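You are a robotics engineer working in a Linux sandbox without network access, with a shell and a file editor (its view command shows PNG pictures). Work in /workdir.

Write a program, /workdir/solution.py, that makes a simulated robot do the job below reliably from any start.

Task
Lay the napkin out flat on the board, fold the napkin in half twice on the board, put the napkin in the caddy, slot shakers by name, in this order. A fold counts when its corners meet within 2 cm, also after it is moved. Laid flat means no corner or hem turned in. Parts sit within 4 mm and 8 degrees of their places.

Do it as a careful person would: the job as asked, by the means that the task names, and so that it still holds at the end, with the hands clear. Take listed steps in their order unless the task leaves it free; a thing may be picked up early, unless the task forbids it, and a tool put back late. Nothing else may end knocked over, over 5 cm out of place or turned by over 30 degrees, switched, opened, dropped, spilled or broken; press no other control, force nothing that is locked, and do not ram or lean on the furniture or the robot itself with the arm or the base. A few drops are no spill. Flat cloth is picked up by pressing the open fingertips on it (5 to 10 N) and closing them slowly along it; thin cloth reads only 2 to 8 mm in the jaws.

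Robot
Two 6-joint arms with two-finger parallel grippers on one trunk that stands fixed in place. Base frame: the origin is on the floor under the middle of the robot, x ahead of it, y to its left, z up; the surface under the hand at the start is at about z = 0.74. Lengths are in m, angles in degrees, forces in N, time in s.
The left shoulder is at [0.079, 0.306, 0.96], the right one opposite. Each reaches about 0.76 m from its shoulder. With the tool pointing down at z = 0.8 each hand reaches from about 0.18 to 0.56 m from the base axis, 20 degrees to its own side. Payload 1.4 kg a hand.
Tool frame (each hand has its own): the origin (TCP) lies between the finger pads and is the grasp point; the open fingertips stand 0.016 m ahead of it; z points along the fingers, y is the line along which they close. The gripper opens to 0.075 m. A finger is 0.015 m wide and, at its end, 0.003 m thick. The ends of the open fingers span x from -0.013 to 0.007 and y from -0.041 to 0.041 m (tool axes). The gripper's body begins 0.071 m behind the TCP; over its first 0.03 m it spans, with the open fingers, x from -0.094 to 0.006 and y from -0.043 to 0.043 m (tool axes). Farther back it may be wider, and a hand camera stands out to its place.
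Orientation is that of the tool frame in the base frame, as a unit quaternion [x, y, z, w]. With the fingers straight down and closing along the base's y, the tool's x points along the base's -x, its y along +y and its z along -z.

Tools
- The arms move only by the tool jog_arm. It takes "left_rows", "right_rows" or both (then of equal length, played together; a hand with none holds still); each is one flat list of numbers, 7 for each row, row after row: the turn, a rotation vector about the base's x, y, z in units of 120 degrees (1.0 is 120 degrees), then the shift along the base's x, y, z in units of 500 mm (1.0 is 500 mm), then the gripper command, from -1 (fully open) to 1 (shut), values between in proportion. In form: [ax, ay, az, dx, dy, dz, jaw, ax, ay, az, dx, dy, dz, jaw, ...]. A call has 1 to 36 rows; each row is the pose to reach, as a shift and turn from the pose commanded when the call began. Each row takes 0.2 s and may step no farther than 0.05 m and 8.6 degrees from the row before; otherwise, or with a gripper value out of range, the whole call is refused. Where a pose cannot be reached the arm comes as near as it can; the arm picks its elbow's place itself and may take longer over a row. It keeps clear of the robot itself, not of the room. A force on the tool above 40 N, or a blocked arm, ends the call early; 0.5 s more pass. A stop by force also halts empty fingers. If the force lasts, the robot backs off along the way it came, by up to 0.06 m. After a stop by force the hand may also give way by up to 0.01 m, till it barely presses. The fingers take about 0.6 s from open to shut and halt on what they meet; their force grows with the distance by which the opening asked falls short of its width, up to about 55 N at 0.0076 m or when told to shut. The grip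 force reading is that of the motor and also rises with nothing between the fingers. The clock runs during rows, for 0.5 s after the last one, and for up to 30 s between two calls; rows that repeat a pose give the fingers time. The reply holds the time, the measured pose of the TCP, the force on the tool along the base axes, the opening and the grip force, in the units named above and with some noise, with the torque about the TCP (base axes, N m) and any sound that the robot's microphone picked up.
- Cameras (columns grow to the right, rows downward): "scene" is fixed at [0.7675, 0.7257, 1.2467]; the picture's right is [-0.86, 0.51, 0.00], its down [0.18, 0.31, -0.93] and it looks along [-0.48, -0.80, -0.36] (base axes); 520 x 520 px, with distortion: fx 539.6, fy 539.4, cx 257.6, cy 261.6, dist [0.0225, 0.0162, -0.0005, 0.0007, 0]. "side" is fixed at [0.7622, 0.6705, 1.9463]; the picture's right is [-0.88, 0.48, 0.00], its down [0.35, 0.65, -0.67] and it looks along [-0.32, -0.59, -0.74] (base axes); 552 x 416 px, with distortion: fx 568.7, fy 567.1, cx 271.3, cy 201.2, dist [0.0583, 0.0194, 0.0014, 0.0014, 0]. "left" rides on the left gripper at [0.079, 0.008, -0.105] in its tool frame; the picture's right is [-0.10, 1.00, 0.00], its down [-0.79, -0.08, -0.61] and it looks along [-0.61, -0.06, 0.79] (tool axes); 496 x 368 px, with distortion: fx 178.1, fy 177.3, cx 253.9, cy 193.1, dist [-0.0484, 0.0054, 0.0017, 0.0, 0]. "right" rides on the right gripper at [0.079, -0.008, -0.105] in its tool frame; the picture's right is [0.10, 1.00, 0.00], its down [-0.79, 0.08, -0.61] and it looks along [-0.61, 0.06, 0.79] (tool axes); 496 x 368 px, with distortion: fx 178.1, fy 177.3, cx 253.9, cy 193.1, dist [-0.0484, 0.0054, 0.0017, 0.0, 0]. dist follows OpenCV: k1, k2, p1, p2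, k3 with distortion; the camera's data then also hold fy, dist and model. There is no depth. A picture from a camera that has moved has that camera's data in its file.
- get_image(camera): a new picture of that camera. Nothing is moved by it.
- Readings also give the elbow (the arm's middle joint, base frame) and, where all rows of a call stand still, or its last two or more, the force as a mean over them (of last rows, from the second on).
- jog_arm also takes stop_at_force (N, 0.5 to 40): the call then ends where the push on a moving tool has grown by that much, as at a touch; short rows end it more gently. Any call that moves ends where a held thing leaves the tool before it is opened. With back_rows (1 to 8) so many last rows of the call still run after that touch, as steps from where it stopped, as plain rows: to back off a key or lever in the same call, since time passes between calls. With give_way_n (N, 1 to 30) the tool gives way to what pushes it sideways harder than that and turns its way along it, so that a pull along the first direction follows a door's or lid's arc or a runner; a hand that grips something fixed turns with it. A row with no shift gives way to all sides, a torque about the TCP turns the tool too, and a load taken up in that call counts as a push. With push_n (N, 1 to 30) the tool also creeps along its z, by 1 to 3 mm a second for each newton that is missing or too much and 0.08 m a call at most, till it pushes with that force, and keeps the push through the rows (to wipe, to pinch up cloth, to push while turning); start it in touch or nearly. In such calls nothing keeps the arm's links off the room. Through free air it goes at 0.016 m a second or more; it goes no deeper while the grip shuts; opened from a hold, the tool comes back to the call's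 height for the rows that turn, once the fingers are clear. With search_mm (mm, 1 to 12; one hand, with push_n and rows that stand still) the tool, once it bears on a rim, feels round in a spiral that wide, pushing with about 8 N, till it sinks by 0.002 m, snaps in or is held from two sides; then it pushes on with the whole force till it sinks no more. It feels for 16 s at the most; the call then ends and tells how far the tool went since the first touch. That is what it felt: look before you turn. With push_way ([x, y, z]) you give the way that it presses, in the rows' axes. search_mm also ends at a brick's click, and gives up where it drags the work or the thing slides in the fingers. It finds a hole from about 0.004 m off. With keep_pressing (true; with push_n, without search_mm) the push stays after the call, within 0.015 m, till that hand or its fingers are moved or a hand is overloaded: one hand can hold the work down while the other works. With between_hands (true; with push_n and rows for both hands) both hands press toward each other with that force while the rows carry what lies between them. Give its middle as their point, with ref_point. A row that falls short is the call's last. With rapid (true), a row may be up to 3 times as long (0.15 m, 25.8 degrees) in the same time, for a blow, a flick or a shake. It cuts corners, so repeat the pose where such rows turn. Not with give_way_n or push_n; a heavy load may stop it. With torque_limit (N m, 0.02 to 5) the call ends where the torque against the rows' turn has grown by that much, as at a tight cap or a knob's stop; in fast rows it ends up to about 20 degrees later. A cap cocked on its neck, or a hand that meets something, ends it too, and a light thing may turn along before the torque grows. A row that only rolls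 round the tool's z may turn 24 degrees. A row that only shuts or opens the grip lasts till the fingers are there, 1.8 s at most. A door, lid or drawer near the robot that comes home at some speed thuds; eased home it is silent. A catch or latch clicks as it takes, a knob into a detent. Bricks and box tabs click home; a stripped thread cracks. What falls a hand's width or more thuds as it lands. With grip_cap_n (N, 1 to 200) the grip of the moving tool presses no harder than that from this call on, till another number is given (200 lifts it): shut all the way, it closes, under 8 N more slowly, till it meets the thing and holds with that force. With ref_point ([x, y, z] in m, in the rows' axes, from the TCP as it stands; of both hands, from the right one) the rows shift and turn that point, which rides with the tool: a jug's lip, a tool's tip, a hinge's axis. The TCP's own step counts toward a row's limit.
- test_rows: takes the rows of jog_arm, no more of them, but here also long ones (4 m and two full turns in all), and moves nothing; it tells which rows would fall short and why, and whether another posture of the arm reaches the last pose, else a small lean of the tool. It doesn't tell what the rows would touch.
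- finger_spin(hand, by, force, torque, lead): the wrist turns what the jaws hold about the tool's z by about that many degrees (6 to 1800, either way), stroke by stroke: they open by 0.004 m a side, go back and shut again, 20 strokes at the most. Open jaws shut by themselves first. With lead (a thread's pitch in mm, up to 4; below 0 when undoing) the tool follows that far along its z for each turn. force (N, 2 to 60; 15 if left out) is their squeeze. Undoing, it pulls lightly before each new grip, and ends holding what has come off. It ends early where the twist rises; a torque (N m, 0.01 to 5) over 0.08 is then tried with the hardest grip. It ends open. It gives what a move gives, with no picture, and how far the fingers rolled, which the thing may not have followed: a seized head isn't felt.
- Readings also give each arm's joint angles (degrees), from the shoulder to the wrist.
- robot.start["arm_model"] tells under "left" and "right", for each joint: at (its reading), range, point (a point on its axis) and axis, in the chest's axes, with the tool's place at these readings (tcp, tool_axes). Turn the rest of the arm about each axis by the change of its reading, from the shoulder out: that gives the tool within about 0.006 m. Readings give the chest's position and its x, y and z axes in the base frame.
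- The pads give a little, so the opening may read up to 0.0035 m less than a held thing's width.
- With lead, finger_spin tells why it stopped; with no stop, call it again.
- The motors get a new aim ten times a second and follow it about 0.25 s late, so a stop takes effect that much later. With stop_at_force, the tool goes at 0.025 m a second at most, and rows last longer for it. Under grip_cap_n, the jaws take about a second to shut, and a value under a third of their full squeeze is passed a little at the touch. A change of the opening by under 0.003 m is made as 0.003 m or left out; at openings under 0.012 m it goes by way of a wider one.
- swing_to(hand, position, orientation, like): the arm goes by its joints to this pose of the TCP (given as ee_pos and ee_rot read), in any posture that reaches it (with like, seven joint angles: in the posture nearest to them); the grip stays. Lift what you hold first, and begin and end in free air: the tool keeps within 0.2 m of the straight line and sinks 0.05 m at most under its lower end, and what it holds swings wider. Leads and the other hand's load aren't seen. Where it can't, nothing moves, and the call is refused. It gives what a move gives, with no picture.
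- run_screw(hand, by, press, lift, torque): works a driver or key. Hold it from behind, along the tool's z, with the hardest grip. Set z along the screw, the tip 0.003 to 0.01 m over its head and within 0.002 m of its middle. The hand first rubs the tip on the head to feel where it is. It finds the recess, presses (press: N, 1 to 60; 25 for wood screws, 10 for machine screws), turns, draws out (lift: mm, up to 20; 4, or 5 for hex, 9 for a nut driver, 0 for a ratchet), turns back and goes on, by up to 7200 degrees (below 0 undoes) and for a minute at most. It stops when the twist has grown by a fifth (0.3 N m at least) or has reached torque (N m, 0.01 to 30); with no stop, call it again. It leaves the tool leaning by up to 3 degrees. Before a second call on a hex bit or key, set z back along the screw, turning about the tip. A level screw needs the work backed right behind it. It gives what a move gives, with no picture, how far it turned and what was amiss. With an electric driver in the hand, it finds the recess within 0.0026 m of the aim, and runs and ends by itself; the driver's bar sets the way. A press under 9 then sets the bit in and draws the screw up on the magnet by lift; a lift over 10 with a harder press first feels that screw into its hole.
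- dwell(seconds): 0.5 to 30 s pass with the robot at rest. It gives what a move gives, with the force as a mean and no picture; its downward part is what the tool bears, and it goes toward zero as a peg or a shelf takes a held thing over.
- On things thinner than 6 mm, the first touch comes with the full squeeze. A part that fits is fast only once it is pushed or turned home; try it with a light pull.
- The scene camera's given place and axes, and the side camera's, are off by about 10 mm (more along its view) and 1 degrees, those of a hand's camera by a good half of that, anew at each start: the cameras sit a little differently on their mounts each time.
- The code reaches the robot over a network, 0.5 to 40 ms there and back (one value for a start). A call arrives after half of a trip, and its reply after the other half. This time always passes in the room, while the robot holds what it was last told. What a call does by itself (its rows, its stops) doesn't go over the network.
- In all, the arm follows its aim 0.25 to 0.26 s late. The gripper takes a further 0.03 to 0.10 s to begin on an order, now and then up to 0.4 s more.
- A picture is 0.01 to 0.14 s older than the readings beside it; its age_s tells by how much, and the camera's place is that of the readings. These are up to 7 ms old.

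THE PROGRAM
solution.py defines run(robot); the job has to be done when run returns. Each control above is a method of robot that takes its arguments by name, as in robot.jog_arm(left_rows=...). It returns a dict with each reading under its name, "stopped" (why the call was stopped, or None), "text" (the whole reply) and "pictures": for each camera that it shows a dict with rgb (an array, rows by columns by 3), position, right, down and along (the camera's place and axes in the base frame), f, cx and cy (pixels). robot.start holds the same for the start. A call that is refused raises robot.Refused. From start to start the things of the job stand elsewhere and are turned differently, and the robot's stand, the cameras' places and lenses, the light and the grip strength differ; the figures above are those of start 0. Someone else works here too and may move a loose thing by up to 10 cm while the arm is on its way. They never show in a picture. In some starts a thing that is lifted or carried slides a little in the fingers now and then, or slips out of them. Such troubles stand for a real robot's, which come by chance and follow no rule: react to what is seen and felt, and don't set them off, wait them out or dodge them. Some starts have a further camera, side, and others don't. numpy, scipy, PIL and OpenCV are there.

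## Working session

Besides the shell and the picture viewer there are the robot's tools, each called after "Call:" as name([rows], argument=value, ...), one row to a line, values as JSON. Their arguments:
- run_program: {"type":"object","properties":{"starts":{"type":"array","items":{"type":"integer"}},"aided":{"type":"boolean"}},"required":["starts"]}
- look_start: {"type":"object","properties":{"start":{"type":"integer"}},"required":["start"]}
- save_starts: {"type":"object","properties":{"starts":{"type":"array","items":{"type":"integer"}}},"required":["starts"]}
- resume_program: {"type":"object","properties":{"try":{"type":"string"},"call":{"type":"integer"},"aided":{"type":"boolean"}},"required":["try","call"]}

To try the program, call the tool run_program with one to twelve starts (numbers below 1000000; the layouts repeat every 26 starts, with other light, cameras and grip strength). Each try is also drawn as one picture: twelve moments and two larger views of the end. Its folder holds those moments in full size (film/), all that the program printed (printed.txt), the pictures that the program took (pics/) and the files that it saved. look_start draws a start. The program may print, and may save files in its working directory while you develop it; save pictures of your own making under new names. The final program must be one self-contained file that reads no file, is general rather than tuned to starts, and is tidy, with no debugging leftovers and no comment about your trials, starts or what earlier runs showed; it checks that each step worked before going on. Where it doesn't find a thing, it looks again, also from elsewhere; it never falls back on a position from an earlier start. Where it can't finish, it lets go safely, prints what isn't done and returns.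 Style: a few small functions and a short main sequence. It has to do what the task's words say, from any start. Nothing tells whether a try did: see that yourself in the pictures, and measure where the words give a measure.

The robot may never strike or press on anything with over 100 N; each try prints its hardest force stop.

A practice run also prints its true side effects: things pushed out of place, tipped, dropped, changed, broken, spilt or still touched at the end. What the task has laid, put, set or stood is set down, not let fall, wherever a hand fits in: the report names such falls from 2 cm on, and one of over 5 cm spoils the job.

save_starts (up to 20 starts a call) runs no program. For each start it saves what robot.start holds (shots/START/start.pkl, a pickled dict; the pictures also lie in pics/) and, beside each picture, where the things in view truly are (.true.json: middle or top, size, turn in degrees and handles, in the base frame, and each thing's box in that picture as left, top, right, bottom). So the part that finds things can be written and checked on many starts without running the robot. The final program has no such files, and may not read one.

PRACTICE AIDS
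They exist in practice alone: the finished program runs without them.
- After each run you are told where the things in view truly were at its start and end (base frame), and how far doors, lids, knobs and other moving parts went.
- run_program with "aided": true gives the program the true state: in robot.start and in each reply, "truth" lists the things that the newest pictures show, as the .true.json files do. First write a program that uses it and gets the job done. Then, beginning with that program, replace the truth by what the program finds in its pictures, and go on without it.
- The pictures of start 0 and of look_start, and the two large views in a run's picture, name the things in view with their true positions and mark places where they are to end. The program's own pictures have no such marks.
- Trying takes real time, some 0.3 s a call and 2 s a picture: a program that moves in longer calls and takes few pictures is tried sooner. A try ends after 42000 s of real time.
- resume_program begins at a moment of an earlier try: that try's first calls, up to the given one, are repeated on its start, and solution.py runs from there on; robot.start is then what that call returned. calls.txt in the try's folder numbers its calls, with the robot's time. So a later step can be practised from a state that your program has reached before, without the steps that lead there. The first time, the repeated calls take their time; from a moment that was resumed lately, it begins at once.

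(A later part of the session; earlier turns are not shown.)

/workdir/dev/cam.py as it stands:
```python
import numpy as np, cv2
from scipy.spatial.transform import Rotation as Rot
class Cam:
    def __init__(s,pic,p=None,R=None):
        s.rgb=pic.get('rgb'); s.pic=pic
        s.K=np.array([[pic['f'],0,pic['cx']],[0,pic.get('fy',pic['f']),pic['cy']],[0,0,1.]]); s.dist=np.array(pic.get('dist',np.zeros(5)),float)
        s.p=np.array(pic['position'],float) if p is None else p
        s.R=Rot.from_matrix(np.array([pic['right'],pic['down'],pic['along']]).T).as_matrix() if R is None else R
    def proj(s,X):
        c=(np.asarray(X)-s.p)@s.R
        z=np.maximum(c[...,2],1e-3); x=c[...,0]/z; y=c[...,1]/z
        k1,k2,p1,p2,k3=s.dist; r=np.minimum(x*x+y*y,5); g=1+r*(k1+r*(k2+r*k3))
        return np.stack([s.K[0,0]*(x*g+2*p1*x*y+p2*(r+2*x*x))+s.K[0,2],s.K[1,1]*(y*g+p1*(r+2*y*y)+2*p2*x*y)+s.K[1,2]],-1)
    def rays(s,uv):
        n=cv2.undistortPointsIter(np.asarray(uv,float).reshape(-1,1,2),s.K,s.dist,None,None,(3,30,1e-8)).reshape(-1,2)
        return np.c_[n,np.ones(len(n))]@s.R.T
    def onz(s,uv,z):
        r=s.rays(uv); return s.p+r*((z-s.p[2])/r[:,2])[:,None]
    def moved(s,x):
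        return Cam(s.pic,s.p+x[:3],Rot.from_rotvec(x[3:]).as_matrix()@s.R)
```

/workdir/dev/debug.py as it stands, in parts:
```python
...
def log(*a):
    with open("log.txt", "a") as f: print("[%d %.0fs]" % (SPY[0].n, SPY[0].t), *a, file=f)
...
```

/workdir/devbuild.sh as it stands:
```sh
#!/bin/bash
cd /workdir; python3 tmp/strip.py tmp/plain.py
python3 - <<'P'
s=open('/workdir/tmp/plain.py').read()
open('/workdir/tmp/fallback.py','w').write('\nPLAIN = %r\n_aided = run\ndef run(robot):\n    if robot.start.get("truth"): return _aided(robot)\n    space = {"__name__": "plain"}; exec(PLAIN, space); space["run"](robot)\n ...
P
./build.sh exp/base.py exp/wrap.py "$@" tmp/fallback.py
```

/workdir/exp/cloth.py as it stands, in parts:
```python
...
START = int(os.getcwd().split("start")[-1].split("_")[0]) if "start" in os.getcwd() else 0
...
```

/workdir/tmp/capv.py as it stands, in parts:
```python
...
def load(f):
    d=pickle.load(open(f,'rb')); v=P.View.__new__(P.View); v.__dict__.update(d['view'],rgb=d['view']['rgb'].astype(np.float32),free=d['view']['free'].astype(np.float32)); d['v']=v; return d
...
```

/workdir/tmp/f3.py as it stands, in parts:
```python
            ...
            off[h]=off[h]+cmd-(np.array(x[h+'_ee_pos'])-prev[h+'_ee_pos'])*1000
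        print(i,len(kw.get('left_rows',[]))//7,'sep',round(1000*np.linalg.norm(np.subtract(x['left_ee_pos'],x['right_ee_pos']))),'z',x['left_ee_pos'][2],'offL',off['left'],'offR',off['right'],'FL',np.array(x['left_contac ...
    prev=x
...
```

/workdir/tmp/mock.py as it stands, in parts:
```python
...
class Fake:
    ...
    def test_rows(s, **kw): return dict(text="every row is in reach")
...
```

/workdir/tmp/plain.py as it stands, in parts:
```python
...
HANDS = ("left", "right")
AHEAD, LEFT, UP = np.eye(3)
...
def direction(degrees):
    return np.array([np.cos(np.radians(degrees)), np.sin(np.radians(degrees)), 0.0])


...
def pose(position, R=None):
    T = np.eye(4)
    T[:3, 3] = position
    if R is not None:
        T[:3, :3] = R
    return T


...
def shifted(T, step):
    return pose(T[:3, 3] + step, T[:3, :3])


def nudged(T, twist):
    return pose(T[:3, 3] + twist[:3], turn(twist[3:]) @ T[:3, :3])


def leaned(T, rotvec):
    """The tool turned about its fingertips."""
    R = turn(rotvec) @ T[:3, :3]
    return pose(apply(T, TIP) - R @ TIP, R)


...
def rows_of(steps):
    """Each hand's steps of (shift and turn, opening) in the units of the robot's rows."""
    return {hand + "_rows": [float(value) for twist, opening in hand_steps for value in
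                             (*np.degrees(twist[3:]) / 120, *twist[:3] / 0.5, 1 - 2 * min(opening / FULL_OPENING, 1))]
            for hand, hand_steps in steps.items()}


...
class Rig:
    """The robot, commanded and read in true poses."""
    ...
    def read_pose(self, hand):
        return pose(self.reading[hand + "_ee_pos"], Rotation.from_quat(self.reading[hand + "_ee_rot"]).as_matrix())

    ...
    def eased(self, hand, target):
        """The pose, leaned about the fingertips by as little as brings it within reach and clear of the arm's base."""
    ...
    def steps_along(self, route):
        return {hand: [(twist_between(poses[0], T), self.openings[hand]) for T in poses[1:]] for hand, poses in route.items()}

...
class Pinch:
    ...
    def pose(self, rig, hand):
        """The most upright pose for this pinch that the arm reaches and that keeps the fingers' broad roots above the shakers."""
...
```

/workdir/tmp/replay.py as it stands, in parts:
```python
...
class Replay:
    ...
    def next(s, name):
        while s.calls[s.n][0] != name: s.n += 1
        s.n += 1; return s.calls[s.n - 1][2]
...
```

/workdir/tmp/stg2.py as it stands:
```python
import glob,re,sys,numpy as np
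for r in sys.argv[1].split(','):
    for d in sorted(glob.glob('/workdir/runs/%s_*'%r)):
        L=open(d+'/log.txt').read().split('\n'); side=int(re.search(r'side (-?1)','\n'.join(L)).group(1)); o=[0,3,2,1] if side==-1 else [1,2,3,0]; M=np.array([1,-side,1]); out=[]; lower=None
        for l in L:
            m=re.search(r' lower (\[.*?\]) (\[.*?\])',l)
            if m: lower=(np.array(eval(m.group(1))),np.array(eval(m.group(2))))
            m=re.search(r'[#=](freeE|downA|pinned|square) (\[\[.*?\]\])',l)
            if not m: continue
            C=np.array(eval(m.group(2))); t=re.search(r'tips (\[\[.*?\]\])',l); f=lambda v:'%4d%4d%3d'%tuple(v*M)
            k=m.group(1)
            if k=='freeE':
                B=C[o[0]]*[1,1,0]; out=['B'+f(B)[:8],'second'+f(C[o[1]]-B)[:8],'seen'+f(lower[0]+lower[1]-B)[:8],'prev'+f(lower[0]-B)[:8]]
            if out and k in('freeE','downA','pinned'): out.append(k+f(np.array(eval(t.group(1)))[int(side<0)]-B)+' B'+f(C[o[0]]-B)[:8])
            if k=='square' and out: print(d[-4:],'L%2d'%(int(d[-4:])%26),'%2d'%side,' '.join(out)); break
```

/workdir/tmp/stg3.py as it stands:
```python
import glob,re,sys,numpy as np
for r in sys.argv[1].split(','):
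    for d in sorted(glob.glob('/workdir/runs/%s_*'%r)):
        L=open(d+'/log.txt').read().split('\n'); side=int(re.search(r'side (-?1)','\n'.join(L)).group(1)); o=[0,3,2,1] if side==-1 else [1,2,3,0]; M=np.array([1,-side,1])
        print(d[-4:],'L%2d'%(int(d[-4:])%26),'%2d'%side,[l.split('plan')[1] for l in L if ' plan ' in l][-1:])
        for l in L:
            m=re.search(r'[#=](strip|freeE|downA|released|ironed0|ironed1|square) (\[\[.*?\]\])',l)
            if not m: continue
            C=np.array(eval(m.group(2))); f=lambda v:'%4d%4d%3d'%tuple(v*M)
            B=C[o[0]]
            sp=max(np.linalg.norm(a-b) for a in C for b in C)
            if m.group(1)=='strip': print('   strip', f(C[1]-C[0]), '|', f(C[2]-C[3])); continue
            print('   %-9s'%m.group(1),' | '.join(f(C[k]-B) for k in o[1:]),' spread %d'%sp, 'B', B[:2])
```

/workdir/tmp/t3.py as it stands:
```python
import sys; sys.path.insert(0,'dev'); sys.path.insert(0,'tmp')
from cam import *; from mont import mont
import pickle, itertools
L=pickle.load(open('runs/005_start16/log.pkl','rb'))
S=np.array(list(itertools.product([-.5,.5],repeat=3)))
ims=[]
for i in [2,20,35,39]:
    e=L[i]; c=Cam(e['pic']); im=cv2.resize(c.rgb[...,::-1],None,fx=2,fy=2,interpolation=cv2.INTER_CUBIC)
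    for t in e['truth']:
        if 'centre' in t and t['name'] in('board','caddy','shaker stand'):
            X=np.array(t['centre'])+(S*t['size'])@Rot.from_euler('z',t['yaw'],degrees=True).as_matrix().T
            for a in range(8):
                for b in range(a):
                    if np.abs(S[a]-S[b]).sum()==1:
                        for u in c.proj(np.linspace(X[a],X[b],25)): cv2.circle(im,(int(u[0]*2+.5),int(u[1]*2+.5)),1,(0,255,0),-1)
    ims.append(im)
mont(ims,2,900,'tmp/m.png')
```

```bash
cd /workdir; grep -h "clock" runs/128_*/log.txt | awk '{print $4}' | sort | tr '\n' ' '; echo; for d in runs/128_*; do echo $d $(grep -h "clock" $d/log.txt | awk '{print $4}' | tr '\n' ' ') $(grep -h " span " $d/log.txt | cut -d' ' -f3-) $(grep -h "=strip" $d/log.txt | grep -o "pairs.*spread"); done; python3 tmp/stg3.py 125,124 | grep -v "freeE\|downA" | grep -A3 " 1 \[" | cut -c1-100
```

```text
03:09:21 03:09:22 03:09:23 03:09:23 03:09:24 03:09:24 03:09:59 03:09:59 03:10:00 03:10:01 03:10:01 03:10:02 03:20:57 03:21:13 03:22:11 03:23:47 03:24:05 03:24:52 03:25:17 03:25:24 03:25:30 03:25:56 03:26:53 03:33:47 03:33:56 03:35:40 03:37:05 03:37:07 03:37:14 03:38:04 03:38:15 03:39:00 03:39:17 03:40:14 side); 
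runs/128_start3380 03:10:01 03:20:57 03:33:56 span [109, 7, 6] pull [-20, 100, 0] pairs [[-15, -3, -1], [-8, 9, -3]] spread
runs/128_start3381 03:09:24 03:26:53 03:40:14 span [111, 14, 8] pull [0, 0, 0] pairs [[-15, -3, -2], [3, 12, -1]] spread
runs/128_start3383 03:10:00 03:25:56 03:39:17 span [111, 16, 5] pull [0, 0, 0] pairs [[-11, -3, -8], [-6, 7, -2]] spread
runs/128_start3384 03:09:59 03:25:24 03:38:04 span [110, 16, 4] pull [-10, 90, 0] pairs [[-9, -6, -1], [-5, 5, -1]] spread
runs/128_start3386 03:10:02 03:25:30 03:38:15 span [109, 19, 4] pull [0, 50, 0] pairs [[-11, 0, -3], [-1, 6, -1]] spread
runs/128_start3387 03:09:59 03:22:11 03:33:47 span [104, 17, 5] pull [0, 0, 0] pairs [[-14, -32, -26], [-8, 7, -4]] spread
runs/128_start3389 03:09:22 03:24:52 03:37:05 span [112, 0, 6] pull [-10, 0, 0] pairs [[-6, -5, -9], [-2, 6, -1]] spread
runs/128_start3390 03:09:23 side);
runs/128_start3392 03:10:01 03:21:13 03:35:40 span [108, 12, 4] pull [0, 120, 0] pairs [[0, -14, -1], [-7, 5, -3]] spread
runs/128_start3393 03:09:21 03:23:47 03:37:07 span [111, 13, 4] pull [-10, 100, 0] pairs [[-8, -6, -1], [-7, 5, -3]] spread
runs/128_start3399 03:09:23 03:25:17 03:39:00 span [97, 6, 6] pull [0, -100, 0] span [99, -3, 6] pull [0, -10, 0] pairs [[-12, -7, -5], [-3, 4, -6]] spread
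runs/128_start3402 03:09:24 03:24:05 03:37:14 span [114, 24, 5] pull [0, 120, 0] pairs [[-14, -6, -6], [-7, 15, -6]] spread
3356 L 2  1 []
   strip   -5-321  0 |   -9-313 -1
   square       9  -1  1 |    1   1  6 |   -4  -3 13  spread 17 B [-142   72]
3357 L 3 -1 []
--
3359 L 5  1 []
   strip  -29-316  0 |  -24-306 11
3360 L 6 -1 []
   strip   28 318  0 |   16 309 -5
--
3363 L 9  1 []
   strip  -27-320  0 |  -30-303  1
   square       8  10  0 |    5 -10 21 |   10   0 16  spread 29 B [-120   50]
3366 L12 -1 []
--
3368 L14  1 []
   strip   33-318  0 |   25-303  3
   square       2   7  1 |   -8   1  0 |   -6   3  8  spread 11 B [-75  -1]
3373 L19  1 []
   strip   19-315  0 |   17-304 -2
   square      -1   5  0 |   22 -36 11 |   26 -36 18  spread 52 B [-102   75]
3377 L23 -1 []
--
3333 L 5  1 []
   strip    9-320  0 |   -2-290 -1
   square      -3   8  7 |  101  70  1 |    9   4 12  spread 122 B [ -8 -54]
3334 L 6 -1 []
--
3337 L 9  1 []
   strip  -22-320  0 |  -32-307 -4
   square       6   7  1 |    1   1  8 |    3  17 18  spread 24 B [-130   57]
3340 L12 -1 []
--
3342 L14  1 []
   strip   35-316  0 |   32-304  1
   square       4   7  1 |    0   1 10 |    1  -3 15  spread 17 B [-77  43]
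3350 L22 -1 []
```

```bash
cd /workdir; python3 tmp/stg2.py 128; grep -h " lower \|end yaws" runs/128_start3392/log.txt runs/128_start3386/log.txt; cat parts/90_main.py
```

```text
3380 L 0 -1 B-123 -57 second  11   5 seen   0   0 prev   0   3 freeE   2  16 18 B   0   0 downA   9  19 15 B   1  -1 pinned   9  18  5 B   1  -1 pinned  22  45  4 B   3   5 pinned  21  45  4 B   6  18
3381 L 1 -1 B-150-103 second   9   2 seen   0  -1 prev   5  -4 freeE  14   4 16 B   0   0 downA  15  12 16 B  -4   5 pinned  15  13  8 B  -4   4 pinned  47  36  4 B  -1   7 pinned  31  24  4 B -26  -4
3383 L 3 -1 B-137-124 second   6   7 seen   0   2 prev   2   2 freeE  16  13 19 B   0   0 downA  14  15 15 B  -7   1 pinned  16  16  5 B  -8   2 pinned  39  33  4 B  -4   8 pinned  38  34  4 B   6  21
3384 L 4 -1 B -53 -42 second   2   6 seen   6   2 prev   6   3 freeE  12  16 18 B   0   0 downA  14  20 15 B  -2   0 pinned  14  20  7 B  -2   0 pinned  34  54  4 B   0   5 pinned  25  37  5 B  -7  -8
3386 L 6 -1 B-182 -58 second   9   6 seen  -1  -1 prev  -1  12 freeE  16  25 22 B   0   0 downA  16   7 16 B   1 -15 pinned  18   7  6 B   1 -15 pinned  44  23  5 B   8 -11 pinned  45  20  5 B  18  -1
3387 L 7 -1 B -49-123 second   9  19 seen   3   1 prev   4   1 freeE  16  16 22 B   0   0 downA  11  19 15 B   1   2 pinned  11  19  6 B   3   3 pinned  28  54  4 B   3   9 pinned  21  36  4 B -23 -45
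3389 L 9  1 B -95 -81 second   1   7 seen   3   0 prev   5  -1 freeE  14  14 18 B   0   0 downA  12  18 16 B  -1   0 pinned  14  18  7 B  -1   0 pinned  30  52  6 B   0   4 pinned  23  34  6 B   0  26
3392 L12 -1 B-182  20 second   5  12 seen  -1   1 prev  -1   1 freeE   8   9 16 B   0   0 downA  13  15 15 B  -3   1 pinned  14  16  9 B  -3   1 pinned  35  35  5 B   0   5 pinned  36  36  5 B   5  16
3393 L13 -1 B-144 -14 second   1  11 seen  -2   2 prev   1   5 freeE   6  17 18 B   0   0 downA   6  19 15 B  -5  -2 pinned   7  19  6 B  -5  -2 pinned  26  53  3 B  -3   3 pinned  17  36  4 B  -6   3
3402 L22 -1 B-158 -36 second   7  11 seen  -3  -1 prev  -4   3 freeE   9  16 21 B   0   0 downA   7  16 15 B  -1  -1 pinned   8  17  5 B  -1  -1 pinned  22  43  4 B   2   7 pinned  22  43  4 B   8  23
[170 219s] end yaws [ 5. -8.]
[174 224s] lower [-182, 21, 0] [-1, 0, 0]
[181 231s] lower [-183, 21, 0] [0, 0, 0]
[195 265s] end yaws [-14. -22.]
[199 269s] lower [-183, -45, 0] [0, -1, 0]
[206 277s] lower [-183, -46, 0] [0, -13, 0]


# ---------------------------------------------------------------- the job

def clear_hands(rig):
    """Opens the hands and takes them away from everything."""
    rig.grip(dict.fromkeys(HANDS, 0.045), rows=3)
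    rig.busy.clear()
    rig.travel({})


def run(robot):
    rig = Rig(robot)
    steps = ["lay the napkin flat and fold it", "fold it again", "put it in the caddy", "slot the shakers"]
    try:
        survey(rig)
        side = 1 if board_top(rig)[1, 3] > 0.02 else -1
        strip = fold_once(rig, side)
        steps.pop(0)
        napkin = fold_again(rig, strip, side)
        steps.pop(0)
        put_in_caddy(rig, napkin, side)
        steps.pop(0)
        slot_shakers(rig)
    except (Unfinished, robot.Refused) as trouble:
        print(f"Stopped because {trouble}. Not done: {'; '.join(steps)}.")
    clear_hands(rig)
```

```bash
cd /workdir; for d in runs/12[2-58]_*; do s=$(grep -h " side " $d/log.txt | head -1 | awk '{print $NF}'); grep -h -A2 " span " $d/log.txt | awk -v d=$d -v s=$s '/ span /{printf "\n%s L%d s%s %s %s %s", substr(d,6), substr(d,15)%26, s, $4,$5,$6} /would fall short|out of reach|TROUBLE/{printf " !! %s", substr($0,11,110)}'; done | grep -v "^$" | awk '/!!/ || / s1 /' ; cat exp/t2.py
```

```text
122_start3277 L1 s-1 [119, 23, 5] !!  left hand would fall short row 2 (row 2: the arm would meet the other arm; short by 0.006 m and 0.0 degrees; 
122_start3278 L2 s1 [103, -12, 6]
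122_start3279 L3 s-1 [111, 17, 15] !!  left hand would fall short row 1, 2, 3 (row 1: the arm would meet the other arm; short by 0.01 m and 0.0 degr !!  right hand would fall short row 1, 2 (row 1: the arm would meet the other arm; short by 0.005 m and 0.0 degre
122_start3285 L9 s1 [105, -2, 11]
122_start3295 L19 s-1 [116, 14, 5] !!  left hand would fall short row 10 (row 10: the arm would meet the other arm; short by 0.006 m and 0.0 degrees !!  right hand would fall short row 4, 5, 6, 7, 8, 9, 10 (row 4: the arm would meet the other arm; short by 0.005
123_start3303 L1 s-1 [115, 24, 2] !!  right hand would fall short row 2, 3, 4 (row 2: the arm would meet the other arm; short by 0.009 m and 1.0 de
123_start3304 L2 s1 [116, 5, 7]
123_start3308 L6 s-1 [127, 17, 11] !!  TROUBLE the napkin was lost while it was being folded
123_start3311 L9 s1 [111, -12, 5]
123_start3321 L19 s1 [110, -5, 7]
124_start3329 L1 s-1 [115, 18, 5] !!  left hand would fall short row 2 (row 2: the arm would meet the other arm; short by 0.004 m and 0.0 degrees;  !!  right hand would fall short row 3, 5 (row 3: the arm would meet the other arm; short by 0.004 m and 4.0 degre
124_start3333 L5 s1 [104, -18, 11]
124_start3334 L6 s-1 [91, 23, 20] !!  right hand would fall short row 2, 3, 4, 5, 6, 7, 8, 9 (row 2: the arm would meet the other arm; short by 0.0
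124_start3337 L9 s1 [106, -2, 6]
124_start3342 L14 s1 [101, -9, 7]
125_start3355 L1 s-1 [99, 21, 4] !!  left hand would fall short row 2 (row 2: the arm would meet the other arm; short by 0.006 m and 0.0 degrees;  !!  right hand would fall short row 5, 6, 7, 8, 9, 10, 11 (row 5: the arm would meet the other arm; short by 0.00
125_start3356 L2 s1 [118, -9, 14]
125_start3359 L5 s1 [97, 1, 2] !!  left hand would fall short row 1, 2 (row 1: the arm would meet the other arm; short by 0.004 m and 1.0 degree !!  right hand would fall short row 1, 2 (row 1: the arm would meet the other arm; short by 0.011 m and 1.0 degre
125_start3363 L9 s1 [98, 5, 7]
125_start3368 L14 s1 [115, 3, 6]
125_start3373 L19 s1 [92, -6, 5] !!  left hand would fall short row 2, 3, 4, 6, 7, 8, 9, 10, 11 (row 2: the arm would meet the other arm; short by
128_start3389 L9 s1 [112, 0, 6]
128_start3399 L19 s1 [97, 6, 6] !!  left hand would fall short row 2, 3 (row 2: the arm would meet the other arm; short by 0.011 m and 0.0 degree !!  right hand would fall short row 2 (row 2: the arm would meet the other arm; short by 0.011 m and 0.0 degrees;
128_start3399 L19 s1 [99, -3, 6] !!  left hand would fall short row 2, 3 (row 2: the arm would meet the other arm; short by 0.01 m and 0.0 degrees !!  right hand would fall short row 2 (row 2: the arm would meet the other arm; short by 0.023 m and 1.0 degrees;
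LOWS = [(3283, -1, {'left': ([0.4909, -0.142, 0.8061], [-0.276, 0.931, -0.203, 0.124]), 'right': ([0.3442, -0.1164, 0.7951], [0.392, 0.878, 0.203, 0.187])}), (3285, 1, {'left': ([0.3604, 0.1908, 0.7929], [-0.434, 0.856, -0.168, 0.223]), 'right': ([0.4608, 0.2047, 0.7963], [0.184, 0.935, 0.266, 0.149])}), (3321, 1, {'left': ([0.3767, 0.1363, 0.8], [-0.434, 0.851, -0.186, 0.229]), 'right': ([0.4858, 0.1379, 0.7925], [0.162, 0.957, 0.197, 0.139])}), (3335, -1, {'left': ([0.4681, -0.1424, 0.8079], [-0.244, 0.945, -0.183, 0.116]), 'right': ([0.3236, -0.1076, 0.7955], [0.421, 0.865, 0.197, 0.192])}), (3340, -1, {'left': ([0.4467, -0.1338, 0.7775], [-0.106, 0.978, -0.124, 0.129]), 'right': ([0.3448, -0.1532, 0.7923], [0.457, 0.846, 0.174, 0.213])}), (3373, 1, {'left': ([0.3856, 0.1213, 0.7998], [-0.422, 0.858, -0.189, 0.225]), 'right': ([0.4916, 0.1153, 0.7922], [0.184, 0.957, 0.176, 0.139])})]
import re
def failing(rig, paths):
    route = {h: [rig.read_pose(h)] + [T for T in p] for h, p in paths.items()}
    text = rig.robot.test_rows(**rows_of(rig.steps_along(route)))["text"]
    return sorted({int(x) for m in re.finditer(r"would fall short: row ([\d, ]+)\(row \d+: the arm would meet", text) for x in re.findall(r"\d+", m.group(1))})
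WAYS = [[(0, 0, .045, 0), (.02, -.13, .11, 0)], [(.03, 0, .045, 0), (.05, -.13, .11, 0)], [(.01, -.03, .03, 0), (.02, -.13, .11, 0)],
        [(.015, -.025, .025, 0), (.03, -.07, .04, 0), (.02, -.15, .11, 0)], [(.01, -.02, .035, 25), (.02, -.13, .11, 50)], [(.01, -.02, .035, -25), (.02, -.13, .11, -40)],
        [(.015, 0, .035, 30), (.02, -.03, .07, 60), (.02, -.13, .11, 60)]]

def experiment(robot):
    rig = Rig(robot)
    for name, side, poses in LOWS[START % 4::4]:
        flip = Flip.__new__(Flip); flip.rig, flip.side = rig, side; near, far = HANDS[::side]
        N, brush = (pose(poses[h][0], Rotation.from_quat(poses[h][1]).as_matrix()) for h in (near, far)); line = ""
        for way in WAYS[:5] + WAYS[6:]:
            fs = [rig.eased(far, shifted(brush, flip.step(0, -0.25, 0.15))), rig.eased(far, shifted(brush, flip.step(0.01, -0.06, 0))), brush]
            prev = np.zeros(4)
            for w in way:
                for s in (0.5, 1):
                    v = prev + s * (np.array(w) - prev); fs.append(rig.eased(far, shifted(leaned(brush, np.radians(v[3] * side) * UP), flip.step(*v[:3]))))
                prev = np.array(w)
            f = failing(rig, {near: [N] * len(fs), far: fs}); line += " " + ("".join(map(str, f)) or ".")
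        log("RES", name, side, line)
```

```bash
cd /workdir; ls runs/128_start3399; sed -n '184,192p' runs/128_start3399/calls.txt | cut -c1-700; grep -n "def probe" -A12 exp/base.py exp/wrap.py | head -40; cat build.sh
```

```text
calls.pkl
calls.txt
cp021.pkl
cp032.pkl
cp046.pkl
cp058.pkl
cp072.pkl
cp087.pkl
cp099.pkl
cp112.pkl
cp131.pkl
cp134.pkl
cp142.pkl
cp151.pkl
cp167.pkl
cp173.pkl
cp199.pkl
cp215.pkl
cp221.pkl
cp247.pkl
cp251.pkl
film
film.png
k021_start.pkl
k032_draw_corner.pkl
k046_draw_corner.pkl
k058_draw_corner.pkl
k072_draw_corner.pkl
k087_unroll_corn.pkl
k099_draw_corner.pkl
k112_draw_corner.pkl
k131_first_fold.pkl
k134_first_fold.pkl
k142_first_fold.pkl
k151_strip.pkl
k167_peek.pkl
k173_peek.pkl
k199_again.pkl
k215_peek.pkl
k221_peek.pkl
k247_again.pkl
k251_again.pkl
log.txt
pics
printed.txt
s021_start.png
s032_draw_corner.png
s046_draw_corner.png
s058_draw_corner.png
s072_draw_corner.png
s087_unroll_corn.png
s099_draw_corner.png
s112_draw_corner.png
s131_first_fold.png
s134_first_fold.png
s137_pplaced.png
s139_ppinned.png
s141_psmoothed.png
s142_first_fold.png
s144_pstraight.png
s151_strip.png
s164_pheldA.png
s167_peek.png
s168_peek.png
s173_peek.png
s185_pheldE.png
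s191_plost.png
s199_again.png
s212_pheldA.png
s215_peek.png
s216_peek.png
s221_peek.png
s233_pheldE.png
s239_plost.png
s247_again.png
s251_again.png
solution.py
184 257.5 s jog_arm
185 257.6 s get_image
186 257.7 s test_rows
187 257.8 s test_rows
188 257.9 s test_rows
189 258.1 s test_rows
190 259.3 s jog_arm
191 259.3 s get_image
192 260.1 s jog_arm
exp/wrap.py:50:def probe(tag):
exp/wrap.py-51-    rig = RIG[0]; snap2("p" + tag); C = truth("napkin", "own_corners"); B = board_top(rig)[:3, 3]
exp/wrap.py-52-    log("#" + tag, ((C - B) * 1000).round().astype(int).tolist(), "tips", [((rig.tip(h) - B) * 1000).round().astype(int).tolist() for h in HANDS], [rig.gap(h) for h in HANDS]); return C
exp/wrap.py-53-def result(rig, tag):
exp/wrap.py-54-    C = truth_now(rig); D = ((C - board_top(rig)[:3, 3]) * 1000).round().astype(int)
exp/wrap.py-55-    order = min(([0, 1, 2, 3], [0, 3, 1, 2], [0, 2, 1, 3]), key=lambda o: np.linalg.norm(D[o[0]] - D[o[1]]) + np.linalg.norm(D[o[2]] - D[o[3]]))
exp/wrap.py-56-    log("=" + tag, D.tolist(), "pairs", [(D[order[k]] - D[order[k + 1]]).tolist() for k in (0, 2)], "spread", spread(C), "open", truth("napkin", "lies_open"), "top", int(1000 * (truth("napkin", "top_z") - BOARD_Z)))
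exp/wrap.py-57-
exp/wrap.py-58-def shaker_truth(rig):
exp/wrap.py-59-    SPY[0].get_image(camera="scene"); return {t["name"].split()[0]: t for t in SPY[0].truth if t["name"].endswith("shaker")}
exp/wrap.py-60-def in_caddy(p):
exp/wrap.py-61-    c = [t for t in SPY[0].truth + SPY[0].start.get("truth", []) if t["name"] == "caddy"][0]; o = np.array(c["top"]) + [0.036, 0, -0.006] if "top" in c else np.array(c["centre"]) - [0, 0, 0.015]
exp/wrap.py-62-    return np.array(p) - o
#!/bin/bash
# usage: build.sh [experiment file]; without one, builds the plain program
cd /workdir
if [ -n "$1" ]; then cat parts/*.py dev/debug.py "$@" > solution.py; else cat parts/*.py > solution.py; fi
python3 -m py_compile solution.py && wc -l solution.py
```

```bash
cd /workdir; python3 - <<'E'
import pickle
c=pickle.load(open('runs/128_start3399/calls.pkl','rb'))
print(type(c),len(c)); x=c[183]; print(type(x)); print(str(x)[:1500])
E
sed -n 1,49p exp/wrap.py | grep -n "pickle\|calls" | head
```

```text
<class 'list'> 252
<class 'tuple'>
('jog_arm', {'right_rows': [0.00011905530853864791, 0.0003122503884111355, -3.3988650928150487e-06, -0.00027175342600860297, 0.00041471325230987843, 0.014511328779529542, 1.0]}, {'stopped': None, 'text': "t: 257.5\nleft_ee_pos: [0.3299, -0.1249, 0.7968]\nleft_ee_rot: [0.339, 0.894, -0.011, 0.294]\nleft_contact_force: [1.1, -1.9, -1.0]\nleft_torque: [0.0, -0.04, -0.03]\nleft_finger_gap: 0.002\nleft_finger_force: 9.1\nleft_joint angles: [63.1, 45.7, 0.0, 86.6, 20.2, 111.2, 16.3]\nleft_elbow: [0.1539, 0.1131, 1.1439]\nright_ee_pos: [0.4383, -0.0953, 0.7809]\nright_ee_rot: [-0.416, 0.909, 0.025, 0.0]\nright_contact_force: [6.4, 2.1, -1.6]\nright_torque: [0.0, -0.06, 0.03]\nright_finger_gap: 0.002\nright_finger_force: 25.1\nright_joint angles: [29.3, 54.6, 0.0, 70.3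, 54.9, 87.2, -19.8]\nright_elbow: [0.2649, -0.185, 1.113]\nright joints allow a turn about the tool's z of: [140.0, -100.0]\nchest position: [0.0001, -0.0, 0.9602]\nchest axes: [[1.0, 0.0, 0.0], [0.0, 1.0, 0.0], [0.0, 0.0, 1.0]]", 't': 257.5, 'left_ee_pos': [0.3299, -0.1249, 0.7968], 'left_ee_rot': [0.339, 0.894, -0.011, 0.294], 'left_contact_force': [1.1, -1.9, -1.0], 'left_torque': [0.0, -0.04, -0.03], 'left_finger_gap': 0.002, 'left_finger_force': 9.1, 'left_joint angles': [63.1, 45.7, 0.0, 86.6, 20.2, 111.2, 16.3], 'left_elbow': [0.1539, 0.1131, 1.1439], 'right_ee_pos': [0.4383, -0.0953, 0.7809], 'right_ee_rot': [-0.416, 0.909, 0.025, 0.0], 'right_contact_force': [6.4, 2.1, -1.6], 'right_torque': [0.0, -0.06, 0.03]
10:    pickle.dump(dict(views=[dict(v.__dict__, rgb=v.rgb.astype(np.float16), free=v.free.astype(np.uint8)) for v in views], state=rig.world.state, C=C, open=truth("napkin", "lies_open") if C is not None else 0), open("k%03d_%s.pkl" % (SPY[0].n, tag), "wb"))
```

```bash
cd /workdir; cat > tmp/mkt3.py <<'E'
import pickle,glob,re,numpy as np
cases=[]
for name in ['128_start3399','125_start3359','125_start3373','125_start3355','124_start3334','122_start3279','123_start3303','122_start3295']:
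    c=pickle.load(open('runs/%s/calls.pkl'%name,'rb')); L=open('runs/%s/log.txt'%name).read()
    side=int(re.search(r'side (-?1)',L).group(1))
    for m in re.finditer(r'\[(\d+) \d+s\] span',L):
        n=int(m.group(1))
        k=next(i for i in range(n-1,n+4) if c[i][0]=='test_rows'); r=next(c[i][2] for i in range(k-1,0,-1) if c[i][0]=='jog_arm')
        rows={h:np.round(np.reshape(c[k][1][h+'_rows'],(-1,7))[:13,:6],4).tolist() for h in('left','right')}
        cases.append((int(name[-4:]),side,{h:(r[h+'_ee_pos'],r[h+'_ee_rot']) for h in('left','right')},rows))
        print(name,side,len(c[k][1]['left_rows'])//7,c[k][2]['text'][:150].replace('\n',' '))
open('exp/t3.py','w').write('CASES = %r\n'%cases+'''import re
def failing(rig, paths):
    route = {h: [rig.read_pose(h)] + [T for T in p] for h, p in paths.items()}
    text = rig.robot.test_rows(**rows_of(rig.steps_along(route)))["text"]
    return sorted({int(x) for m in re.finditer(r"would fall short: row ([\\d, ]+)\\(row \\d+: the arm would meet", text) for x in re.findall(r"\\d+", m.group(1))})
def experiment(robot):
    rig = Rig(robot)
    for name, side, poses, rows in CASES[START % 5::5]:
        near, far = HANDS[::side]; S = {h: pose(poses[h][0], Rotation.from_quat(poses[h][1]).as_matrix()) for h in HANDS}
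        P = {h: [nudged(S[h], np.r_[np.array(r[3:]) * 0.5, np.radians(np.array(r[:3]) * 120)]) for r in rows[h]] for h in HANDS}; line = ""
        for spread, roll in ((0, 0), (0.025, 0), (0, 20), (0.02, 20), (0.02, 35)):
            def mod(T, share, fade):
                T = leaned(T, np.radians(roll * side * share * fade) * UP)
                return shifted(T, max(S[far][0, 3] + spread * share - T[0, 3], 0) * AHEAD) if spread else T
            fs = [rig.eased(far, shifted(S[far], [0.05, -0.15 * side, 0.1])), shifted(S[far], [0.02, -0.03 * side, 0.01]), S[far], mod(S[far], 0.5, 1), mod(S[far], 1, 1)]
            fs += [mod(T, 1, np.interp(k, [5, 12], [1, 0])) for k, T in enumerate(P[far])]
            f = failing(rig, {near: [S[near]] * 5 + P[near], far: fs}); line += " | " + (",".join(str(x - 5) for x in f) or ".")
        log("RES", name, side, line)
''')
E
python3 tmp/mkt3.py; ./devbuild.sh exp/t3.py; grep -n "def leaned" -A5 parts/10*
```

```text
128_start3399 1 18 left hand would fall short: row 2, 3 (row 2: the arm would meet the other arm; short by 0.011 m and 0.0 degrees; no clear posture reaches the last pos
128_start3399 1 19 left hand would fall short: row 2, 3 (row 2: the arm would meet the other arm; short by 0.01 m and 0.0 degrees; another posture of the arm reaches the
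125_start3359 1 19 left hand would fall short: row 1, 2 (row 1: the arm would meet the other arm; short by 0.004 m and 1.0 degrees; another posture of the arm reaches th
125_start3373 1 19 left hand would fall short: row 2, 3, 4, 6, 7, 8, 9, 10, 11 (row 2: the arm would meet the other arm; short by 0.006 m and 0.0 degrees; another postur
125_start3355 -1 19 left hand would fall short: row 2 (row 2: the arm would meet the other arm; short by 0.006 m and 0.0 degrees; another posture of the arm reaches the l
124_start3334 -1 19 right hand would fall short: row 2, 3, 4, 5, 6, 7, 8, 9 (row 2: the arm would meet the other arm; short by 0.009 m and 1.0 degrees; another posture of
122_start3279 -1 18 left hand would fall short: row 1, 2, 3 (row 1: the arm would meet the other arm; short by 0.01 m and 0.0 degrees; another posture of the arm reaches 
123_start3303 -1 19 right hand would fall short: row 2, 3, 4 (row 2: the arm would meet the other arm; short by 0.009 m and 1.0 degrees; another posture of the arm reache
122_start3295 -1 18 left hand would fall short: row 10 (row 10: the arm would meet the other arm; short by 0.006 m and 0.0 degrees; no clear posture reaches the last pose
2145 solution.py
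83:def leaned(T, rotvec):
84-    """The tool turned about its fingertips."""
85-    R = turn(rotvec) @ T[:3, :3]
86-    return pose(apply(T, TIP) - R @ TIP, R)
87-
88-undefined set()
unused ['iron']
```

Call:
run_program(starts=[3405,3406,3407,3408,3409], aided=true)

```text
start 3405: the program ran to its end; ended at 0 s after 10 calls; force stops 0; side effects: none; picture: runs/129_start3405/film.png
truly, at the start (base frame, m): napkin middle [0.479, -0.06, 0.775], its own corners [[0.634, -0.089, 0.776], [0.557, 0.084, 0.763], [0.371, -0.084, 0.763], [0.416, -0.204, 0.763]], 44% lying open; board top [0.462, -0.062, 0.762], turned -91.0 degrees; caddy top [0.403, -0.42, 0.746], turned -90.0 degrees; cheese shaker middle [0.543, 0.182, 0.788], turned -176.0 degrees; chili shaker middle [0.274, 0.321, 0.778], turned 86.0 degrees; basil shaker middle [0.51, 0.323, 0.788], turned -107.0 degrees; garlic shaker middle [0.382, 0.192, 0.788], turned 72.0 degrees; fennel shaker middle [0.469, 0.234, 0.788], turned 12.0 degrees; board middle [0.462, -0.062, 0.751], turned -91.0 degrees; shaker stand middle [0.467, 0.263, 0.753], turned -93.0 degrees; caddy middle [0.439, -0.42, 0.755], turned -90.0 degrees
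truly, at the end (base frame, m): napkin middle [0.479, -0.06, 0.775], its own corners [[0.634, -0.089, 0.776], [0.557, 0.084, 0.763], [0.371, -0.084, 0.763], [0.416, -0.204, 0.763]], 44% lying open; board top [0.462, -0.062, 0.762], turned -91.0 degrees; caddy top [0.403, -0.42, 0.746], turned -90.0 degrees; cheese shaker middle [0.543, 0.182, 0.788], turned -176.0 degrees; chili shaker middle [0.274, 0.321, 0.778], turned 86.0 degrees; basil shaker middle [0.51, 0.323, 0.788], turned -107.0 degrees; garlic shaker middle [0.382, 0.192, 0.788], turned 72.0 degrees; fennel shaker middle [0.469, 0.234, 0.788], turned 12.0 degrees; board middle [0.462, -0.062, 0.751], turned -91.0 degrees; shaker stand middle [0.467, 0.263, 0.753], turned -93.0 degrees; caddy middle [0.439, -0.42, 0.755], turned -90.0 degrees

start 3406: the program ran to its end; ended at 0 s after 10 calls; force stops 0; side effects: none; picture: runs/129_start3406/film.png
truly, at the start (base frame, m): napkin middle [0.439, -0.191, 0.775], its own corners [[0.583, -0.25, 0.775], [0.532, -0.058, 0.763], [0.321, -0.192, 0.763], [0.35, -0.325, 0.763]], 45% lying open; board top [0.41, -0.222, 0.762], turned -89.0 degrees; caddy top [0.353, -0.57, 0.746], turned -90.0 degrees; cheese shaker middle [0.553, 0.094, 0.778], turned 83.0 degrees; chili shaker middle [0.3, 0.094, 0.788], turned 155.0 degrees; basil shaker middle [0.451, 0.136, 0.788], turned 156.0 degrees; garlic shaker middle [0.352, 0.026, 0.788], turned -140.0 degrees; fennel shaker middle [0.382, 0.163, 0.788], turned 89.0 degrees; board middle [0.41, -0.222, 0.751], turned -89.0 degrees; shaker stand middle [0.356, 0.102, 0.753], turned -83.0 degrees; caddy middle [0.389, -0.57, 0.755], turned -90.0 degrees
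truly, at the end (base frame, m): napkin middle [0.439, -0.191, 0.775], its own corners [[0.583, -0.25, 0.775], [0.532, -0.058, 0.763], [0.321, -0.192, 0.763], [0.35, -0.325, 0.763]], 45% lying open; board top [0.41, -0.222, 0.762], turned -89.0 degrees; caddy top [0.353, -0.57, 0.746], turned -90.0 degrees; cheese shaker middle [0.553, 0.094, 0.778], turned 83.0 degrees; chili shaker middle [0.3, 0.094, 0.788], turned 155.0 degrees; basil shaker middle [0.451, 0.136, 0.788], turned 156.0 degrees; garlic shaker middle [0.352, 0.026, 0.788], turned -140.0 degrees; fennel shaker middle [0.382, 0.163, 0.788], turned 89.0 degrees; board middle [0.41, -0.222, 0.751], turned -89.0 degrees; shaker stand middle [0.356, 0.102, 0.753], turned -83.0 degrees; caddy middle [0.389, -0.57, 0.755], turned -90.0 degrees

start 3407: the program ran to its end; ended at 0 s after 10 calls; force stops 0; side effects: none; picture: runs/129_start3407/film.png
truly, at the start (base frame, m): napkin middle [0.496, -0.012, 0.775], its own corners [[0.64, -0.062, 0.776], [0.584, 0.123, 0.763], [0.383, -0.027, 0.764], [0.418, -0.154, 0.763]], 43% lying open; board top [0.502, -0.015, 0.762], turned -91.0 degrees; caddy top [0.453, -0.37, 0.746], turned -90.0 degrees; cheese shaker middle [0.559, 0.274, 0.788], turned -91.0 degrees; chili shaker middle [0.401, 0.349, 0.788], turned -55.0 degrees; basil shaker middle [0.656, 0.322, 0.778], turned 171.0 degrees; garlic shaker middle [0.388, 0.241, 0.788], turned -71.0 degrees; fennel shaker middle [0.476, 0.354, 0.788], turned 112.0 degrees; board middle [0.502, -0.015, 0.751], turned -91.0 degrees; shaker stand middle [0.47, 0.316, 0.753], turned -91.0 degrees; caddy middle [0.489, -0.37, 0.755], turned -90.0 degrees
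truly, at the end (base frame, m): napkin middle [0.496, -0.012, 0.775], its own corners [[0.64, -0.062, 0.776], [0.584, 0.123, 0.763], [0.383, -0.027, 0.764], [0.418, -0.154, 0.763]], 43% lying open; board top [0.502, -0.015, 0.762], turned -91.0 degrees; caddy top [0.453, -0.37, 0.746], turned -90.0 degrees; cheese shaker middle [0.559, 0.274, 0.788], turned -91.0 degrees; chili shaker middle [0.401, 0.349, 0.788], turned -55.0 degrees; basil shaker middle [0.656, 0.322, 0.778], turned 171.0 degrees; garlic shaker middle [0.388, 0.241, 0.788], turned -71.0 degrees; fennel shaker middle [0.476, 0.354, 0.788], turned 112.0 degrees; board middle [0.502, -0.015, 0.751], turned -91.0 degrees; shaker stand middle [0.47, 0.316, 0.753], turned -91.0 degrees; caddy middle [0.489, -0.37, 0.755], turned -90.0 degrees

start 3408: the program ran to its end; ended at 0 s after 10 calls; force stops 0; side effects: none; picture: runs/129_start3408/film.png
truly, at the start (base frame, m): napkin middle [0.481, 0.127, 0.775], its own corners [[0.637, 0.094, 0.763], [0.554, 0.27, 0.763], [0.365, 0.101, 0.765], [0.424, -0.023, 0.763]], 45% lying open; board top [0.515, 0.082, 0.762], turned -90.0 degrees; caddy top [0.453, -0.27, 0.746], turned -90.0 degrees; cheese shaker middle [0.625, 0.341, 0.788], turned 95.0 degrees; chili shaker middle [0.319, 0.401, 0.778], turned -155.0 degrees; basil shaker middle [0.598, 0.429, 0.788], turned 10.0 degrees; garlic shaker middle [0.419, 0.372, 0.788], turned -5.0 degrees; fennel shaker middle [0.486, 0.45, 0.788], turned 114.0 degrees; board middle [0.515, 0.082, 0.751], turned -90.0 degrees; shaker stand middle [0.518, 0.405, 0.753], turned -88.0 degrees; caddy middle [0.489, -0.27, 0.755], turned -90.0 degrees
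truly, at the end (base frame, m): napkin middle [0.481, 0.127, 0.775], its own corners [[0.637, 0.094, 0.763], [0.554, 0.27, 0.763], [0.365, 0.101, 0.765], [0.424, -0.023, 0.763]], 45% lying open; board top [0.515, 0.082, 0.762], turned -90.0 degrees; caddy top [0.453, -0.27, 0.746], turned -90.0 degrees; cheese shaker middle [0.625, 0.341, 0.788], turned 95.0 degrees; chili shaker middle [0.319, 0.401, 0.778], turned -155.0 degrees; basil shaker middle [0.598, 0.429, 0.788], turned 10.0 degrees; garlic shaker middle [0.419, 0.372, 0.788], turned -5.0 degrees; fennel shaker middle [0.486, 0.45, 0.788], turned 114.0 degrees; board middle [0.515, 0.082, 0.751], turned -90.0 degrees; shaker stand middle [0.518, 0.405, 0.753], turned -88.0 degrees; caddy middle [0.489, -0.27, 0.755], turned -90.0 degrees

start 3409: the program ran to its end; ended at 0 s after 5 calls; force stops 0; side effects: none; picture: runs/129_start3409/film.png
truly, at the start (base frame, m): napkin middle [0.457, -0.03, 0.777], its own corners [[0.617, -0.031, 0.776], [0.494, 0.124, 0.763], [0.33, -0.081, 0.767], [0.425, -0.174, 0.763]], 41% lying open; board top [0.463, -0.058, 0.762], turned -92.0 degrees; caddy top [0.403, -0.42, 0.746], turned -90.0 degrees; cheese shaker middle [0.551, 0.263, 0.788], turned -9.0 degrees; chili shaker middle [0.356, 0.306, 0.788], turned -79.0 degrees; basil shaker middle [0.509, 0.315, 0.788], turned 32.0 degrees; garlic shaker middle [0.33, 0.196, 0.788], turned 52.0 degrees; fennel shaker middle [0.422, 0.328, 0.788], turned -25.0 degrees; shaker stand middle [0.432, 0.282, 0.753], turned -79.0 degrees; board middle [0.463, -0.058, 0.751], turned -92.0 degrees
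truly, at the end (base frame, m): napkin middle [0.457, -0.03, 0.777], its own corners [[0.617, -0.031, 0.776], [0.494, 0.124, 0.763], [0.33, -0.081, 0.767], [0.425, -0.174, 0.763]], 41% lying open; board top [0.463, -0.058, 0.762], turned -92.0 degrees; caddy top [0.403, -0.42, 0.746], turned -90.0 degrees; cheese shaker middle [0.551, 0.263, 0.788], turned -9.0 degrees; chili shaker middle [0.356, 0.306, 0.788], turned -79.0 degrees; basil shaker middle [0.509, 0.315, 0.788], turned 32.0 degrees; garlic shaker middle [0.33, 0.196, 0.788], turned 52.0 degrees; fennel shaker middle [0.422, 0.328, 0.788], turned -25.0 degrees; shaker stand middle [0.432, 0.282, 0.753], turned -79.0 degrees; board middle [0.463, -0.058, 0.751], turned -92.0 degrees
```

```bash
cd /workdir; grep -h RES runs/129_*/log.txt; grep -h -i "Traceback" -A8 runs/129_*/log.txt | head -20
```

```text
[5 0s] RES 3399 1  | 2,3 | . | 2,3,4,5,6,7,8 | 2,3,4,5,6,7,8 | 11,12,13
[10 0s] RES 3334 -1  | 2,3,4,5,6,7,8,9 | 2,3,4,5,6,7,8,9 | . | . | .
[5 0s] RES 3399 1  | 2 | 2,3 | 2,3 | 2,3 | 4,5,6,7,8,9
[10 0s] RES 3279 -1  | 1,2,4,5 | 1,3,5 | . | . | .
[5 0s] RES 3359 1  | 1,2 | 2 | . | . | .
[10 0s] RES 3303 -1  | 2,3,4,5 | 2,3,4,5 | . | . | .
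[5 0s] RES 3373 1  | 6,7,8,9,10 | 3,6,7,8,9,10 | 8,9 | 8,9 | .
[10 0s] RES 3295 -1  | 5,6,7,8,9,10 | 0,4,5,6,7,8,9 | . | . | 12,13
[5 0s] RES 3355 -1  | 6,7,8,9 | 0,6,7,8,9 | . | . | .
```

```bash
cd /workdir; python3 - <<'E'
s=open('exp/t3.py').read()
s=s[:s.index('def experiment')]+'''
VARS = [dict(), dict(fl=10), dict(fl=10, roll=20), dict(fl=-10), dict(roll=-15), dict(nyaw=15), dict(nyaw=-15), dict(nl=14), dict(nl=14, roll=20), dict(fy=-0.025), dict(fy=-0.025, roll=20), dict(fy=0.025), dict(fz=0.025), dict(fz=0.025, roll=20), dict(fz=-0.02), dict(nyaw=15, roll=20), dict(nyaw=-15, roll=20), dict(spread=0.04, roll=20)]
def experiment(robot):
    rig = Rig(robot)
    name, side, poses, rows = CASES[(0, 1, 3)[START % 3]]
    near, far = HANDS[::side]; S = {h: pose(poses[h][0], Rotation.from_quat(poses[h][1]).as_matrix()) for h in HANDS}
    P = {h: [nudged(S[h], np.r_[np.array(r[3:]) * 0.5, np.radians(np.array(r[:3]) * 120)]) for r in rows[h]] for h in HANDS}
    for v in VARS[START // 3 % 3::3]:
        g = lambda k: v.get(k, 0)
        def mod(T, s):
            T = leaned(leaned(T, np.radians(g("roll") * side * s) * UP), np.radians(g("fl") * s) * LEFT)
            return shifted(T, s * np.array([max(S[far][0, 3] + g("spread") - T[0, 3], 0) if g("spread") else 0, side * g("fy"), g("fz")]))
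        def nmod(T, s):
            return leaned(leaned(T, np.radians(g("nyaw") * side * s) * UP), np.radians(g("nl") * s) * np.cross(direction(-side * 25), UP))
        fs = [rig.eased(far, shifted(S[far], [0.05, -0.15 * side, 0.1])), shifted(S[far], [0.02, -0.03 * side, 0.01]), S[far]]; ns = [S[near]] * 3
        share = lambda k: np.interp(k, [-1, 2, 6, 12], [0, 1, 1, 0])
        fs += [mod(T, share(k)) for k, T in enumerate(P[far])]; ns += [nmod(T, share(k)) for k, T in enumerate(P[near])]
        f = failing(rig, {near: ns, far: fs}); log("RES", name, START % 3, v, ",".join(str(x - 3) for x in f) or ".")
'''
open('exp/t4.py','w').write(s)
E
./devbuild.sh exp/t4.py
```

```text
2150 solution.pyundefined set()
unused ['iron']
```

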